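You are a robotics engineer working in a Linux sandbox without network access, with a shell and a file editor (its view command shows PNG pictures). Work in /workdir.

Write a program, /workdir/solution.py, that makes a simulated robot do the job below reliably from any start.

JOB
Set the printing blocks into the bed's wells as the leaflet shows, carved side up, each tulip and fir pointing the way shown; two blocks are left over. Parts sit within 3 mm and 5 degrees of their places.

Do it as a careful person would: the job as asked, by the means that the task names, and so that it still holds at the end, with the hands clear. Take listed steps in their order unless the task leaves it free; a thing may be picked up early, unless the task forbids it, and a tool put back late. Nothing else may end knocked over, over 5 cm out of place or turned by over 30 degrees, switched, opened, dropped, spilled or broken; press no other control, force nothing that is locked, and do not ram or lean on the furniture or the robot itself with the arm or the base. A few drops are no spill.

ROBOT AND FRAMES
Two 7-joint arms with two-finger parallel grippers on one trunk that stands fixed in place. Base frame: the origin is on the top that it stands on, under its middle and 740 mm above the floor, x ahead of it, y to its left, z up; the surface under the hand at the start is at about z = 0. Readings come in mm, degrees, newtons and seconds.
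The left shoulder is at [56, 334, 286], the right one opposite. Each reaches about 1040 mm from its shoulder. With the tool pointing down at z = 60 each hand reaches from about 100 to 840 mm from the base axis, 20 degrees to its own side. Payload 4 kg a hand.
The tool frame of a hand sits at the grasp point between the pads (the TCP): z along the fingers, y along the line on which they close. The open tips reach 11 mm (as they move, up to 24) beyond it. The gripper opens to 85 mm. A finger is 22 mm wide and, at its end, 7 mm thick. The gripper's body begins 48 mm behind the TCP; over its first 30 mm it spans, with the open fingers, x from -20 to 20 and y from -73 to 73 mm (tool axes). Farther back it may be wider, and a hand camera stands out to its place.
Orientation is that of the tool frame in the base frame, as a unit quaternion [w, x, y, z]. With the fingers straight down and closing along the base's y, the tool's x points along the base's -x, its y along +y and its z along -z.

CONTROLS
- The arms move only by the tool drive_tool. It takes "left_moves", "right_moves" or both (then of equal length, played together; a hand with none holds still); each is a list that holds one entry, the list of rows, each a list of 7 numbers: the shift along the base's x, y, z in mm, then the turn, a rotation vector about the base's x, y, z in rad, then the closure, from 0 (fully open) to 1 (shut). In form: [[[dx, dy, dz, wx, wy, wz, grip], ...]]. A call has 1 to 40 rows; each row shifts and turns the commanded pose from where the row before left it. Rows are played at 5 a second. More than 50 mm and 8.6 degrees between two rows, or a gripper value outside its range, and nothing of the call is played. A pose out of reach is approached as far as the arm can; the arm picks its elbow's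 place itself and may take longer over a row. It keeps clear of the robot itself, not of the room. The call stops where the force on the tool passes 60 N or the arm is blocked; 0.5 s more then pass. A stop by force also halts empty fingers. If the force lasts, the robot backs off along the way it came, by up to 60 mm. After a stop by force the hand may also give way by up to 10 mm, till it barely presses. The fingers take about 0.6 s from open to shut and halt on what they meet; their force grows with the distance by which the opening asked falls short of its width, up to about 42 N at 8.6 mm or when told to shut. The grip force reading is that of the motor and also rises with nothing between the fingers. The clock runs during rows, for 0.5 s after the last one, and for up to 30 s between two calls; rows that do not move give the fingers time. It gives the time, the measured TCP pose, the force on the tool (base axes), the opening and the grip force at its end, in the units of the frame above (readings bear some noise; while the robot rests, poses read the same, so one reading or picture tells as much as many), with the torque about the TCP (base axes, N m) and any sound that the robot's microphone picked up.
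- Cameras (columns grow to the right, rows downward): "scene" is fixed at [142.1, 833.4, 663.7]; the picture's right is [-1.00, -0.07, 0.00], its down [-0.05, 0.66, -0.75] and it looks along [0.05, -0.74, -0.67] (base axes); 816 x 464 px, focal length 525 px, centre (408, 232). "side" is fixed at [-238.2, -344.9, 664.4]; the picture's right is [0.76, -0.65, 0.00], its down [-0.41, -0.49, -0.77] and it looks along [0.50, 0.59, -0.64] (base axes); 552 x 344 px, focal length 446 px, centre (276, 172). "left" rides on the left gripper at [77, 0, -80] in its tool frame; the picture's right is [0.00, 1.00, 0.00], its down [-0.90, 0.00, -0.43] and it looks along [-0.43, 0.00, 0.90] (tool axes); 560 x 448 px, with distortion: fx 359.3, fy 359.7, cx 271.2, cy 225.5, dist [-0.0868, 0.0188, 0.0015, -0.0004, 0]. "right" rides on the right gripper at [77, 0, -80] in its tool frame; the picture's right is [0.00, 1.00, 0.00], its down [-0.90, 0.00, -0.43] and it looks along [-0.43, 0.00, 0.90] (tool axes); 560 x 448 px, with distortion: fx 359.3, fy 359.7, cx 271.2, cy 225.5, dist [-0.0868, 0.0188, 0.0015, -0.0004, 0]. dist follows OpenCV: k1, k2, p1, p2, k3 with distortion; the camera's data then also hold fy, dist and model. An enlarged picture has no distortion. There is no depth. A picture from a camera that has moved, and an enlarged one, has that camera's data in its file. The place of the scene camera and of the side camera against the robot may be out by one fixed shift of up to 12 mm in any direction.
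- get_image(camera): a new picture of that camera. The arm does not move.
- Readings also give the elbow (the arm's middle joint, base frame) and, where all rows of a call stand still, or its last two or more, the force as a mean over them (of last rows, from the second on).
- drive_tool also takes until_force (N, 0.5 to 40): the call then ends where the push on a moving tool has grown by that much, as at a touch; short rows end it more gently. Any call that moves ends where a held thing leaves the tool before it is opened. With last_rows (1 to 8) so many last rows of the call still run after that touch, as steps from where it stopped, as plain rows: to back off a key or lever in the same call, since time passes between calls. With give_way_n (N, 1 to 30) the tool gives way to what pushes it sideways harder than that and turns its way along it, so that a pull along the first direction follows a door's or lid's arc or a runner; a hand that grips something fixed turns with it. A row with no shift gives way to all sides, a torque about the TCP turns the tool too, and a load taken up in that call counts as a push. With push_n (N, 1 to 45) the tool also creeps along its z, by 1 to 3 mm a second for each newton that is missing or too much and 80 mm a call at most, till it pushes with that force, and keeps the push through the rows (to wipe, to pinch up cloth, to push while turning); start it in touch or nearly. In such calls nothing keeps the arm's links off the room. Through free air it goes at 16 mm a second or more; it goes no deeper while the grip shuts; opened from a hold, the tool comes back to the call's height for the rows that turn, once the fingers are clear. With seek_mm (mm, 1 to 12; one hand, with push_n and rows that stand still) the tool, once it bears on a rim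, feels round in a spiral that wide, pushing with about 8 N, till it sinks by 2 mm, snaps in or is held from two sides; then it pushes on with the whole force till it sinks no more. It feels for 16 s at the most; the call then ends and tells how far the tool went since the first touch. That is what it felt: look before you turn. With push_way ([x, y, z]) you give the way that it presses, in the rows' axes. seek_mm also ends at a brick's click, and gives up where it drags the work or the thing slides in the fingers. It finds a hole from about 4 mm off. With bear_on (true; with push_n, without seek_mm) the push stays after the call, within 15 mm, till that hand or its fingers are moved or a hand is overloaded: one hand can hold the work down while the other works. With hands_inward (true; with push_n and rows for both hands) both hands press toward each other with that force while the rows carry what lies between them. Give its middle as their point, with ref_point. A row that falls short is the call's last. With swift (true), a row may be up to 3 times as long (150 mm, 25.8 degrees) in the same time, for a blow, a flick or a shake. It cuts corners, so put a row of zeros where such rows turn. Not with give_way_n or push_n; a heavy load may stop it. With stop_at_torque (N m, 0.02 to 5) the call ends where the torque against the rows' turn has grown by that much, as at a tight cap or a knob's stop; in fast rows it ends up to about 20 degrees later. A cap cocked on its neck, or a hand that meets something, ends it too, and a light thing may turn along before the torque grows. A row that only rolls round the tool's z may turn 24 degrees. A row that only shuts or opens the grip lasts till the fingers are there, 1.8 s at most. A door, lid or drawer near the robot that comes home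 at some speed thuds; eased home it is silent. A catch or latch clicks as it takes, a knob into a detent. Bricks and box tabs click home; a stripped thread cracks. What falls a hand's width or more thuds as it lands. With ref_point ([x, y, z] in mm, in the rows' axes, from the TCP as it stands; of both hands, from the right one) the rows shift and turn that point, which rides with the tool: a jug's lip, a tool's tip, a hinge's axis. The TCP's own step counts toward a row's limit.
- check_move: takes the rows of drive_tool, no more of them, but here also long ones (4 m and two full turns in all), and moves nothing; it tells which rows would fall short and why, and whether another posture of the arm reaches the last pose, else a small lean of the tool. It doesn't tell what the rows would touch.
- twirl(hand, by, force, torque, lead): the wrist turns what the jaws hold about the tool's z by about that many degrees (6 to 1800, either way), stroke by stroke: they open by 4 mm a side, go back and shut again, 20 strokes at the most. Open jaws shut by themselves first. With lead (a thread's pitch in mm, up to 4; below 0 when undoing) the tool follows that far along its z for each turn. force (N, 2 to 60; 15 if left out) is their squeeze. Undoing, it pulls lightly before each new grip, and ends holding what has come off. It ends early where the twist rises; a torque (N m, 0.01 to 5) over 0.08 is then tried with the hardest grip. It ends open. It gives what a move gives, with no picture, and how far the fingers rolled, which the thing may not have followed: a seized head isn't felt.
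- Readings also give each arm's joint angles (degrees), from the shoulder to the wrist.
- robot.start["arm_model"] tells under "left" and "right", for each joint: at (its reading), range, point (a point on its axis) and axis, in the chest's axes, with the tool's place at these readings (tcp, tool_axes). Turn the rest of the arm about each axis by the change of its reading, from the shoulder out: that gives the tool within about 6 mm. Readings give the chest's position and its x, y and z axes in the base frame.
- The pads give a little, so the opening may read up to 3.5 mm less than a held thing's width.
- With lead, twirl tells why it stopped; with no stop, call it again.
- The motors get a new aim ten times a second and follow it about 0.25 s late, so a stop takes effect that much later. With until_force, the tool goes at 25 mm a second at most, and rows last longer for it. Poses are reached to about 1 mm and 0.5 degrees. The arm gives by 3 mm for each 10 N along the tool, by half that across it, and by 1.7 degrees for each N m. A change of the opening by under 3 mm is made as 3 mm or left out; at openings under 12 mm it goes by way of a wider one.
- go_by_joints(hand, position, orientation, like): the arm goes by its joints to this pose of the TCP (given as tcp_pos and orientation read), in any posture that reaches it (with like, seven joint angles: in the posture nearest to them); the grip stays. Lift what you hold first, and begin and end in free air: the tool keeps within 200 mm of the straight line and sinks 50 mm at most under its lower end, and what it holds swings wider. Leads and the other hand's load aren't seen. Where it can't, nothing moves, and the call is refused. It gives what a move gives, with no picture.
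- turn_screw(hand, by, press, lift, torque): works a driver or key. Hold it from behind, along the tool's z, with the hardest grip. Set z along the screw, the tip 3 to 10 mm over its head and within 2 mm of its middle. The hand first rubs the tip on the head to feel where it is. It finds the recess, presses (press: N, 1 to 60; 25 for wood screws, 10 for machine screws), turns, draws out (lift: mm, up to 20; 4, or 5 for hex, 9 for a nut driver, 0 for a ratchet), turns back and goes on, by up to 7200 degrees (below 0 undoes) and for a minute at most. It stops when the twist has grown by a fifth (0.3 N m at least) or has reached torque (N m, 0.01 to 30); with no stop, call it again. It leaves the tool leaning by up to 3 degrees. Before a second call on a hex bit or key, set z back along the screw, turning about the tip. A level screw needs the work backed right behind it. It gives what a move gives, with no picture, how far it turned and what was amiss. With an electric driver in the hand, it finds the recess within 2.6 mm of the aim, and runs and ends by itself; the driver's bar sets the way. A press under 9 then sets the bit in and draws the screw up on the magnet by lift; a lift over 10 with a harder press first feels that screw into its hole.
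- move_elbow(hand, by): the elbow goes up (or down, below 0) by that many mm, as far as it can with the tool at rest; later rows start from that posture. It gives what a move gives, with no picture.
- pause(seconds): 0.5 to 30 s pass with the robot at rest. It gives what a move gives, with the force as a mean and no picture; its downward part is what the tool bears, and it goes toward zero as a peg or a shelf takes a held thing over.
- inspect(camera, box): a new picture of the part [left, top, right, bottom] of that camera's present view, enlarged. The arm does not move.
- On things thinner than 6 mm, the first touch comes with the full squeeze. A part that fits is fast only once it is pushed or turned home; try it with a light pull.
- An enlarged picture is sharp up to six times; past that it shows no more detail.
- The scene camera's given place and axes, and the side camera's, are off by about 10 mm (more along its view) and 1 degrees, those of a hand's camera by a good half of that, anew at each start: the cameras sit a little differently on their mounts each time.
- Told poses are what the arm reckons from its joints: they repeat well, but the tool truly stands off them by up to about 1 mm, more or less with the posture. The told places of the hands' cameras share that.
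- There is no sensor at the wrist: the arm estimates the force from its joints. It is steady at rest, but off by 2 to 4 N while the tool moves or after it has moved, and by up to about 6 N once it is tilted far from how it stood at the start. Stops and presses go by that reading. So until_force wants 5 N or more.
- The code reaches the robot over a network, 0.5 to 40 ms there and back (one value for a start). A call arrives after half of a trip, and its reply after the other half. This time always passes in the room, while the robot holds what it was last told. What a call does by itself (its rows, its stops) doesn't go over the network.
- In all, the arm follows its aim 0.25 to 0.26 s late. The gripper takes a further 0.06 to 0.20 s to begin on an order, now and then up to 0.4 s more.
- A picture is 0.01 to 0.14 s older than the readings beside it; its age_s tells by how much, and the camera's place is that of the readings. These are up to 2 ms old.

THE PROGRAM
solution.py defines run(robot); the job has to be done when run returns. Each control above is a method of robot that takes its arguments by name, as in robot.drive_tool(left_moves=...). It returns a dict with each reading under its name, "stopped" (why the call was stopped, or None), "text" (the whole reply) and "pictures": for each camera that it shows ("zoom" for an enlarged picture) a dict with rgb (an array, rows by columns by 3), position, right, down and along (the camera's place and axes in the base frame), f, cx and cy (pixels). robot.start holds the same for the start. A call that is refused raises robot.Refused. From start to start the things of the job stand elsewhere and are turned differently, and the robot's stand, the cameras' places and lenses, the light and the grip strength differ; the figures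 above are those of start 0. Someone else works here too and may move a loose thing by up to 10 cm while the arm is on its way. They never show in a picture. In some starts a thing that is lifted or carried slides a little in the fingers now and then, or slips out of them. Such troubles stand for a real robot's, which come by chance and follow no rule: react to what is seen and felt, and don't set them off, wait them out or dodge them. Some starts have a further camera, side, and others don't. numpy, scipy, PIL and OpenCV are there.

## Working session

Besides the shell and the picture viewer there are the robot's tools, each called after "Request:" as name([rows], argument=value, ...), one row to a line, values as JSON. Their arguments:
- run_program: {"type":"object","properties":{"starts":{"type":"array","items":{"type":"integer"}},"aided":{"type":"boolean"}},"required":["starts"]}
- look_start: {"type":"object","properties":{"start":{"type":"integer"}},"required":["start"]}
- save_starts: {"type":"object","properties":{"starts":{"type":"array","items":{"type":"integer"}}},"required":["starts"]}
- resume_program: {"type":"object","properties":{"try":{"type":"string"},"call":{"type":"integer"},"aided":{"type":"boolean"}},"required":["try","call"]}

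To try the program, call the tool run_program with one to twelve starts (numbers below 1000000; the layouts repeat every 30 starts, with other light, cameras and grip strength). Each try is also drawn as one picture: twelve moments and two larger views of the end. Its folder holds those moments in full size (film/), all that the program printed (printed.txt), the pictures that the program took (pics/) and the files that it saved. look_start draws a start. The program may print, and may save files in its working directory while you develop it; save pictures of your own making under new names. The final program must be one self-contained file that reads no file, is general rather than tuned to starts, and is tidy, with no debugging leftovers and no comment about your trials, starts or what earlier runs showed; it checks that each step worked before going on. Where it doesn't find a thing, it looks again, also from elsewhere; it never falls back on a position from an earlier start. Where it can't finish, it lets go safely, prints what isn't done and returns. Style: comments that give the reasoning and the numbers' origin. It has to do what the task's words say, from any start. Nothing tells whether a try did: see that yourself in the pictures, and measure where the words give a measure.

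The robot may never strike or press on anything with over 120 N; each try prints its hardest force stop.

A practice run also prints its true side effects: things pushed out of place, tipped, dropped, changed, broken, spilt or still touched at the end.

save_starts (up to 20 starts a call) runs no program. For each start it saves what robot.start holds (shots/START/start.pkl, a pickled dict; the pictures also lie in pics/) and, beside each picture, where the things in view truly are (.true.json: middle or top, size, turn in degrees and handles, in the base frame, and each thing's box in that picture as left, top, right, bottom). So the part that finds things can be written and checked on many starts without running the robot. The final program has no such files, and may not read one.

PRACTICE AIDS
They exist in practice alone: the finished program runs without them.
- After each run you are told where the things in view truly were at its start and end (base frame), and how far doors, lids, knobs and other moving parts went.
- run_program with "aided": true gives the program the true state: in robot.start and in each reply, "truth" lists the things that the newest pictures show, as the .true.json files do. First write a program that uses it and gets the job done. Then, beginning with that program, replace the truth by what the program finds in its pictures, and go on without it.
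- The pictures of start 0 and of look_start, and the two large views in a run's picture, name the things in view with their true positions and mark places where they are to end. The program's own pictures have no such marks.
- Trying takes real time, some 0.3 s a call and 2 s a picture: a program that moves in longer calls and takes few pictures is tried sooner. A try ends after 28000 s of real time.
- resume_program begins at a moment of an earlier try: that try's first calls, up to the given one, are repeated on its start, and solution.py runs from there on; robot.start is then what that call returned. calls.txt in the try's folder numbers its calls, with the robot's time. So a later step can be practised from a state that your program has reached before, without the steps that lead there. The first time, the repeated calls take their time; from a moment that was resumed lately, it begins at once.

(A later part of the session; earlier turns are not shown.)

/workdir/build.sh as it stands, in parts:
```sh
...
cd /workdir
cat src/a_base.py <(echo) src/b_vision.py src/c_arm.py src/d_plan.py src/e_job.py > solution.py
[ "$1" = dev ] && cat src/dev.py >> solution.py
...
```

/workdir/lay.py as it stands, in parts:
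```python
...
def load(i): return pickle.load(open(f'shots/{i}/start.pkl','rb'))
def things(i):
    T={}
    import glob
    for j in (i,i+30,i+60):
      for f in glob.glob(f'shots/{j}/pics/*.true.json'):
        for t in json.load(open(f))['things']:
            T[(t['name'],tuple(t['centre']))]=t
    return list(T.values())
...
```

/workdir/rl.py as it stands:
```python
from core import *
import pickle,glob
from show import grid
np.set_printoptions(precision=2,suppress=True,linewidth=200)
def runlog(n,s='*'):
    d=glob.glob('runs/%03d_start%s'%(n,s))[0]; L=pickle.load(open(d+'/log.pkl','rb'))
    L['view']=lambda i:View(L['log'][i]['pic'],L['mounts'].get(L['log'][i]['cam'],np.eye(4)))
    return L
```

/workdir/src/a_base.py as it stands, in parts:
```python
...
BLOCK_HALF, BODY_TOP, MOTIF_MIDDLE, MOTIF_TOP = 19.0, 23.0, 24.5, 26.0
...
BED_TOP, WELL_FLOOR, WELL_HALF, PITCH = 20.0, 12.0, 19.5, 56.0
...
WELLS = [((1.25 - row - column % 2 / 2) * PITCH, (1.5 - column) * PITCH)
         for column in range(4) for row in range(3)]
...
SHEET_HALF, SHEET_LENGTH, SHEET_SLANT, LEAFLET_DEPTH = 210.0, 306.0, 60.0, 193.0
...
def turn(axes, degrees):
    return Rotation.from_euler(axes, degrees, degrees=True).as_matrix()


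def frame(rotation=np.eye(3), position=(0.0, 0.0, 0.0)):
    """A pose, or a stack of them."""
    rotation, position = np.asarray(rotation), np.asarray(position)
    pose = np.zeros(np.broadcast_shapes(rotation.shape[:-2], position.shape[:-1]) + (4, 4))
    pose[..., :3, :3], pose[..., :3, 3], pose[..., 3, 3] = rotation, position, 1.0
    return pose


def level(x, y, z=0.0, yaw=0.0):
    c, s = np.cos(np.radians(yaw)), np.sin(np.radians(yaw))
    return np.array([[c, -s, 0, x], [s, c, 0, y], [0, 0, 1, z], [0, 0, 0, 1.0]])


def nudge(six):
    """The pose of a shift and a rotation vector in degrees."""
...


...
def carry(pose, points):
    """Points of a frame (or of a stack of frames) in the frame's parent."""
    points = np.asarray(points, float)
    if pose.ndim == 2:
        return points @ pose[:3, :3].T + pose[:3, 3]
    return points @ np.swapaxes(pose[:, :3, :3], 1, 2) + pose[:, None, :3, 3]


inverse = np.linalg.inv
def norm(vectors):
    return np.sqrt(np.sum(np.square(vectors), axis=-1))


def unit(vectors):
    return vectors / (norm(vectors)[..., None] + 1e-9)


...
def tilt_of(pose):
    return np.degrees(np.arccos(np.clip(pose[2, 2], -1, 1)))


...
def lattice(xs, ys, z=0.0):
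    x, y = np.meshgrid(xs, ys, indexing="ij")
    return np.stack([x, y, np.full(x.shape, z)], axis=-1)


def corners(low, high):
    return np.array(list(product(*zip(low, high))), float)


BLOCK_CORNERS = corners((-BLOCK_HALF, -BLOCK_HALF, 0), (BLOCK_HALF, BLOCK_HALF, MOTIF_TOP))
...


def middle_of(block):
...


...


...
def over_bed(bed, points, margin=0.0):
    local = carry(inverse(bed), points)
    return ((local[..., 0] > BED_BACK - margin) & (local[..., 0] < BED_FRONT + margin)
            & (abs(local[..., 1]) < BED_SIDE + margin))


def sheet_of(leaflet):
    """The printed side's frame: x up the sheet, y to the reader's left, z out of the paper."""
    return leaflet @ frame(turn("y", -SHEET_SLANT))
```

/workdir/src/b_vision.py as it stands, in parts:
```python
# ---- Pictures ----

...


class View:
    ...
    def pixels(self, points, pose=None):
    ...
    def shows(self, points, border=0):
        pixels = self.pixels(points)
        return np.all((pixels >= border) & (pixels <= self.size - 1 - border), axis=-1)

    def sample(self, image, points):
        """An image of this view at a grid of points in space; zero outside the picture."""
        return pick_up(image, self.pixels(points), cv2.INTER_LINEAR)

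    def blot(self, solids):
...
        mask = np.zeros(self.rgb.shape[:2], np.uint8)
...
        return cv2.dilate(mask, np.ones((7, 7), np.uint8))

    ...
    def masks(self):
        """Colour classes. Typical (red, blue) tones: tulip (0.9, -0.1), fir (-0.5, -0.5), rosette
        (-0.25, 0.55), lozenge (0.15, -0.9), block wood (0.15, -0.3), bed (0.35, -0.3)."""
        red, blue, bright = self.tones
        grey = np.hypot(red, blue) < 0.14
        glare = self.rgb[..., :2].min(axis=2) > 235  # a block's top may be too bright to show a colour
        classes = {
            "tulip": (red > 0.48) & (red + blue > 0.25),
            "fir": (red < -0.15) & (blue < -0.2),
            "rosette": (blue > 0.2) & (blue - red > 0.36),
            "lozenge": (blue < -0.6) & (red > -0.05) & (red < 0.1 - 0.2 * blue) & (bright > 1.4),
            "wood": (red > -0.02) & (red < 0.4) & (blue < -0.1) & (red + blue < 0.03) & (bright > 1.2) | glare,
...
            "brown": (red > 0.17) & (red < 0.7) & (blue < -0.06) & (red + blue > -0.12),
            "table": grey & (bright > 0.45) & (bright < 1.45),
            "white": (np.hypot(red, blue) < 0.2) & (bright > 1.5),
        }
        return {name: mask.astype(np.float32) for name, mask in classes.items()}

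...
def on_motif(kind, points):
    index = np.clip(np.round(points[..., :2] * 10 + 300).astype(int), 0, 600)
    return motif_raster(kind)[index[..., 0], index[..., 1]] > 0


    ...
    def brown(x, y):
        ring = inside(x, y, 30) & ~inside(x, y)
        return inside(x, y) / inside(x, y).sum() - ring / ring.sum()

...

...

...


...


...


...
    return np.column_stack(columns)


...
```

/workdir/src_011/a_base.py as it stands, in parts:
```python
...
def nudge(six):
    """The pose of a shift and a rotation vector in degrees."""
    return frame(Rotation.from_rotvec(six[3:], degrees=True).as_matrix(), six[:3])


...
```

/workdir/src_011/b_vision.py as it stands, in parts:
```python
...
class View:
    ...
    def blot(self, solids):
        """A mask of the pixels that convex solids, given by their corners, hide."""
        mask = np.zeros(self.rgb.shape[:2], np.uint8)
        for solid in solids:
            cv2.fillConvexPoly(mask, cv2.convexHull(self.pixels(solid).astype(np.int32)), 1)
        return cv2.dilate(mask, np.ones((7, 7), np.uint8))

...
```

```bash
cd /workdir && cp -r src src_011 && python - <<'E'
import re
p='src/b_vision.py'; s=open(p).read()
s=s.replace('''        """A mask of the pixels that convex solids, given by their corners, hide."""
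        mask = np.zeros(self.rgb.shape[:2], np.uint8)
        for solid in solids:
            cv2.fillConvexPoly(mask, cv2.convexHull(self.pixels(solid).astype(np.int32)), 1)
''','''        """A mask of the pixels that convex solids hide; each is given by its corners, or more points."""
        mask = np.zeros(self.rgb.shape[:2], np.uint8)
        for points in (solid[self.shows(solid, -400)] for solid in solids):
            if len(points):
                cv2.fillConvexPoly(mask, cv2.convexHull(self.pixels(points).astype(np.int32)), 1)
''')
s=s.replace('''            "brown": (red > 0.17)''','''            # Any face of a block, lit or shaded, is yellower than the bed's pinkish brown.
            "timber": (red + blue < -0.04) & (blue < -0.1) & (red > -0.05) & (bright > 0.4) | glare,
            "brown": (red > 0.17)''')
s+='''

# ---- A fallen block, which may lie any way up and show no motif ----

def body_surface():
    """Points about 5 mm apart on the body's faces, and each one's outward normal times its area."""
    size = np.array([2 * BLOCK_HALF, 2 * BLOCK_HALF, BODY_TOP])
    points, areas = [], []
    for axis, sign in product(range(3), (-1, 1)):
        counts = np.where(np.arange(3) == axis, 1, np.round(size / 5.5)).astype(int)
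        face = np.array(list(product(*((np.arange(count) + 0.5) / count - 0.5 for count in counts))))
        face[:, axis] = sign / 2
        points += list(face * size + BODY_MIDDLE)
        areas += [sign * np.eye(3)[axis] * size.prod() / size[axis] / len(face)] * len(face)
    return np.array(points), np.array(areas)


SURFACE_POINTS, SURFACE_AREAS = body_surface()


def votes_for(view, kind, solids):
    """A map that is 1 on any block, -1 elsewhere, and 0 on the known solids and the fingers."""
    votes = 2 * np.maximum(view.masks["timber"], view.masks[kind]) - 1
    votes[view.blot(solids) > 0] = 0
    votes[int(CLEAR_OF_FINGERS * len(votes)):] = 0
    return cv2.GaussianBlur(votes, (0, 0), 2)


def covered(views, votes, poses):
    """For each pose and view, the sum of the votes within the body's outline; about 1 for a match."""
    points, areas = carry(poses, SURFACE_POINTS), SURFACE_AREAS @ np.swapaxes(poses[:, :3, :3], 1, 2)
    columns = []
    for view, vote in zip(views, votes):
        shown = np.maximum(np.sum(areas * unit(view.pose[:3, 3] - points), axis=-1), 0)
        columns.append(np.sum(shown * view.sample(vote, points), axis=1) / (2 * BLOCK_HALF) ** 2)
    return np.column_stack(columns)


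def strongest_vote(views, votes, place):
    """The point near a place at which the views most agree on a block, and their mean vote there."""
    steps = np.arange(-170.0, 171, 5)
    grid = np.vstack([lattice(place[0] + steps, place[1] + steps, z) for z in range(12, 60, 7)])
    mean = np.mean([view.sample(cv2.GaussianBlur(vote, (0, 0), 11), grid) for view, vote in zip(views, votes)], axis=0)
    best = np.unravel_index((mean - 0.002 * abs(grid[..., 2] - 25)).argmax(), mean.shape)
    return grid[best], mean[best]


def fit_body(views, votes, middle, sunk):
    """The pose of a body near a point that covers most votes; `sunk` rates poses that cut into things."""
    def merit(poses):
        return covered(views, votes, poses).mean(axis=1) - sunk(poses)

    dice = np.random.default_rng(0)
    poses = frame(Rotation.random(1200, random_state=0).as_matrix(), middle) @ frame(position=-BODY_MIDDLE)
    merits = merit(poses)
    # The best starts are each improved by random steps that shrink from 5 mm and 10 degrees.
    for step, count in zip(np.geomspace(5, 0.3, 24), np.geomspace(40, 4, 24).astype(int)):
        poses = poses[np.argsort(-merits)[:count]]
        steps = step * dice.normal(size=(400 // count, count, 6)) * [0.6, 0.6, 0.6, 1.5, 1.5, 1.5]
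        steps[0] = 0
        trials = poses @ about_middle(nudge(steps.reshape(-1, 6))).reshape(-1, count, 4, 4)
        merits = merit(trials.reshape(-1, 4, 4)).reshape(-1, count)
        poses, merits = trials[merits.argmax(axis=0), np.arange(count)], merits.max(axis=0)
    return poses[merits.argmax()]


def with_motif(views, hidden, kind, pose):
    """Of the eight poses that give the same body, the one whose carved face best fits the views."""
    face = lattice(np.arange(-17.0, 18), np.arange(-17.0, 18), MOTIF_MIDDLE)
    # A face seen blank speaks for the other one; one seen with the motif's colour speaks for itself.
    expected = 1 + on_motif(kind, face)

    def evidence(pose):
        points = carry(pose, face)
        return sum(max(unit(view.pose[:3, 3] - pose[:3, 3]) @ pose[:3, 2], 0) ** 0.5
                   * np.mean((expected * view.sample(view.masks[kind], points) - 0.1)
                             * view.sample(1.0 - view.blot(hidden), points)) for view in views)

    turns = turn("ZX", list(product((0, 90, 180, 270), (0, 180))))
    return max(pose @ about_middle(frame(turns)), key=evidence)
'''
s=s.replace('''# ---- Pictures ----
''','''# ---- Pictures ----

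CLEAR_OF_FINGERS = 0.65  # the fingers, as grey as the table, fill the lowest third of a hand picture

''')
open(p,'w').write(s)
p='src/a_base.py'; s=open(p).read()
s=s.replace('''    return frame(Rotation.from_rotvec(six[3:], degrees=True).as_matrix(), six[:3])''','''    return frame(Rotation.from_rotvec(six[..., 3:], degrees=True).as_matrix(), six[..., :3])''')
s=s.replace('''

def middle_of(block):
    return carry(block, (0, 0, MOTIF_TOP / 2))
''','''BODY_MIDDLE = np.array([0, 0, BODY_TOP / 2])


def middle_of(block):
    return carry(block, BODY_MIDDLE)


def about_middle(moves):
    """Moves in a block's frame, turning about its middle instead of its origin."""
    return frame(position=BODY_MIDDLE) @ moves @ frame(position=-BODY_MIDDLE)
''')
open(p,'w').write(s)
E
./build.sh && cp solution.py core.py && cat > t10.py <<'E'
from rl import *
import time,sys,core
cases=pickle.load(open('cases.pkl','rb'))
def solids_of(bed,leaflet,blocks):
    sheet=carry(sheet_of(leaflet),lattice(np.linspace(-8,SHEET_LENGTH,20),np.linspace(-SHEET_HALF-8,SHEET_HALF+8,20)).reshape(-1,3))
    brass=carry(bed,np.array(list(product((102,111),np.linspace(-125,125,11),(0,22)))))
    return [sheet,brass]+[carry(b,BLOCK_CORNERS) for b in blocks]
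def sunk_fn(bed,blocks):
    pts=np.array(list(product((-19,0,19),(-19,0,19),(0,11.5,23))),float)
    def sunk(poses):
        P=carry(poses,pts); loc=carry(inverse(bed),P)
        inwell=np.min([np.maximum(abs(loc[...,0]-x),abs(loc[...,1]-y)) for x,y in WELLS],axis=0)<WELL_HALF+1.5
        floor=np.where(over_bed(bed,P,-2),np.where(inwell,WELL_FLOOR,BED_TOP),0)
        d=np.clip(floor-P[...,2],0,8).max(axis=1)
        for b in blocks:
            if norm(b[:3,3]-poses[0,:3,3])<90:
                l=carry(inverse(b),P)-BODY_MIDDLE
                d=np.maximum(d,(np.array([19,19,11.5])-abs(l)).min(axis=-1).max(axis=1))
        return 0.01*np.maximum(d-1,0)
    return sunk
ims=[]
for s,k,idx in cases:
    if k[1] in((390.0,-146.0,39.0),(389.0,-139.0,38.0),(486.0,326.0,42.0)): pass
    L=runlog(11,s); c=np.array(k[1]); bed=L['beds']['left']
    vs=[(i,L['view'](i)) for i in idx]; vs=[(i,v) for i,v in vs if v.pixels(c)[1]<0.6*448 and 'held' and i not in [h[0] for h in L['held']]]
    if len(vs)<2: continue
    ch=[vs[0]]
    while len(ch)<min(int(sys.argv[1]),len(vs)):
        ch.append(max(vs,key=lambda a:min(norm(unit(a[1].pose[:3,3]-c)-unit(b[1].pose[:3,3]-c)) for b in ch)))
    views=[v for _,v in ch]; kind={'t':'tulip','f':'fir','r':'rosette'}[k[0]]
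    votes=[];allb=[]
    for i,v in ch:
        bl=[level(*t['centre'][:2],t['centre'][2]-13,t['yaw']) for t in L['log'][i]['truth'] if 'block' in t['name'] and t['tilt']<4]
        votes.append(votes_for(v,kind,solids_of(bed,L['leaflet'],bl))); allb=allb or bl
    t=time.time()
    m,val=strongest_vote(views,votes,c+[20,-20,0])
    pose=fit_body(views,votes,m,sunk_fn(bed,allb))
    pose=with_motif(views,[carry(b,BLOCK_CORNERS) for b in allb],kind,pose)
    print(s,k[:3],[i for i,_ in ch],'peak',m-c,'%.2f'%val,'err',carry(pose,(0,0,13))-c,'tilt %.0f'%tilt_of(pose),covered(views,votes,pose[None])[0],'%.1fs'%(time.time()-t))
    for v in (views+[None]*3)[:4]:
        if v is None: ims.append(np.zeros((140,140,3),np.uint8)); continue
        im=v.rgb.copy(); C=corners((-19,-19,0),(19,19,23)); P=v.pixels(carry(pose,C))
        for a in range(8):
            for b in range(a):
                if (C[a]!=C[b]).sum()==1: cv2.line(im,tuple((P[a]*16).astype(int)),tuple((P[b]*16).astype(int)),(255,0,255) if C[a][2]==C[b][2]==23 else (0,90,255),1,cv2.LINE_AA,4)
        p=v.pixels(c).astype(int); ims.append(cv2.copyMakeBorder(im,70,70,70,70,cv2.BORDER_CONSTANT)[p[1]:p[1]+140,p[0]:p[0]+140])
grid(ims,8,(160,160))
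E
python t10.py 4 | cut -c1-220
```

```text
1802 solution.py
3 ('t', (505.0, 333.0, 22.0), 139) [13, 15, 14, 17] peak [ 0. -5. -3.] 0.90 err [ 0.02 -1.29 -0.18] tilt 142 [0.96 1.01 1.09 0.42] 3.4s
3 ('t', (504.0, 333.0, 23.0), 133) [30, 35, 34, 32] peak [-5.  0.  3.] 0.95 err [-1.47 -0.74 -0.42] tilt 135 [0.84 0.71 1.08 1.13] 2.6s
3 ('t', (486.0, 326.0, 42.0), 43) [40, 41, 186, 183] peak [ 10.  10. -16.] 0.89 err [  6.59   7.29 -24.22] tilt 148 [0.95 1.05 1.02 0.86] 1.9s
3 ('t', (504.0, 348.0, 19.0), 90) [40, 41, 42, 144] peak [ -5. -10.   7.] 0.92 err [ -8.92 -12.68   1.08] tilt 145 [0.94 1.05 0.97 1.13] 2.8s
5 ('r', (375.0, 18.0, 29.0), 16) [20, 22, 21] peak [ 0. -5. -3.] 0.75 err [  1.53  -5.87 -11.11] tilt 23 [0.79 0.84 0.86] 1.5s
8 ('t', (513.0, -341.0, 19.0), 90) [54, 138, 123, 55] peak [0. 5. 0.] 0.83 err [-0.05 -0.84  0.66] tilt 88 [0.61 0.8  0.78 0.75] 1.9s
8 ('r', (508.0, -433.0, 19.0), 90) [131, 138, 145, 133] peak [0. 5. 7.] 0.91 err [-0.2  -0.3  -0.07] tilt 88 [0.99 0.74 0.66 0.79] 2.8s
8 ('t', (512.0, -344.0, 19.0), 90) [143, 146, 147, 144] peak [-5. 10.  7.] 0.99 err [-5.93 10.62  7.75] tilt 171 [1.13 1.14 1.03 1.05] 2.7s
8 ('f', (498.0, -320.0, 39.0), 82) [143, 146, 147, 144] peak [  5. -10. -13.] 0.99 err [  6.59 -11.05 -11.67] tilt 170 [1.13 1.12 1.04 1.07] 2.7s
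19 ('t', (535.0, -325.0, 13.0), 180) [12, 14, 51] peak [0. 0. 6.] 0.92 err [ 1.06 -0.15  2.18] tilt 173 [1.02 1.06 0.77] 1.6s
19 ('t', (384.0, -145.0, 36.0), 88) [17, 19, 21, 18] peak [  5.  -5. -10.] 0.59 err [-0.04  0.49 -0.48] tilt 92 [ 0.72  0.7   0.79 -0.07] 2.1s
19 ('t', (390.0, -146.0, 39.0), 90) [24, 25] peak [ -5.   5. -20.] 0.73 err [-16.11 -12.02 -28.55] tilt 74 [0.42 0.41] 1.2s
19 ('t', (387.0, -135.0, 35.0), 89) [36, 37] peak [ 0.  5. -9.] 0.82 err [-14.57  -7.88 -23.23] tilt 72 [0.64 0.62] 1.4s
19 ('t', (384.0, -133.0, 31.0), 90) [38, 43, 42] peak [  0.   0. -12.] 0.27 err [-0.   -1.37  0.33] tilt 87 [0.42 0.03 0.01] 1.4s
19 ('t', (387.0, -130.0, 31.0), 90) [44, 56, 60, 48] peak [  5.   0. -19.] 0.17 err [-1.47  1.1   1.01] tilt 90 [ 0.06 -0.01  0.2  -0.  ] 1.9s
19 ('t', (506.0, -342.0, 19.0), 90) [179, 183, 180, 182] peak [35. 20.  7.] 0.99 err [35.48 19.54 -4.33] tilt 173 [1.03 1.   1.01 1.  ] 2.3s
19 ('t', (541.0, -322.0, 13.0), 180) [179, 183, 180, 182] peak [ 0.  0. 13.] 0.99 err [ 0.48 -0.46  1.67] tilt 173 [1.03 1.   1.01 1.  ] 2.0s
```

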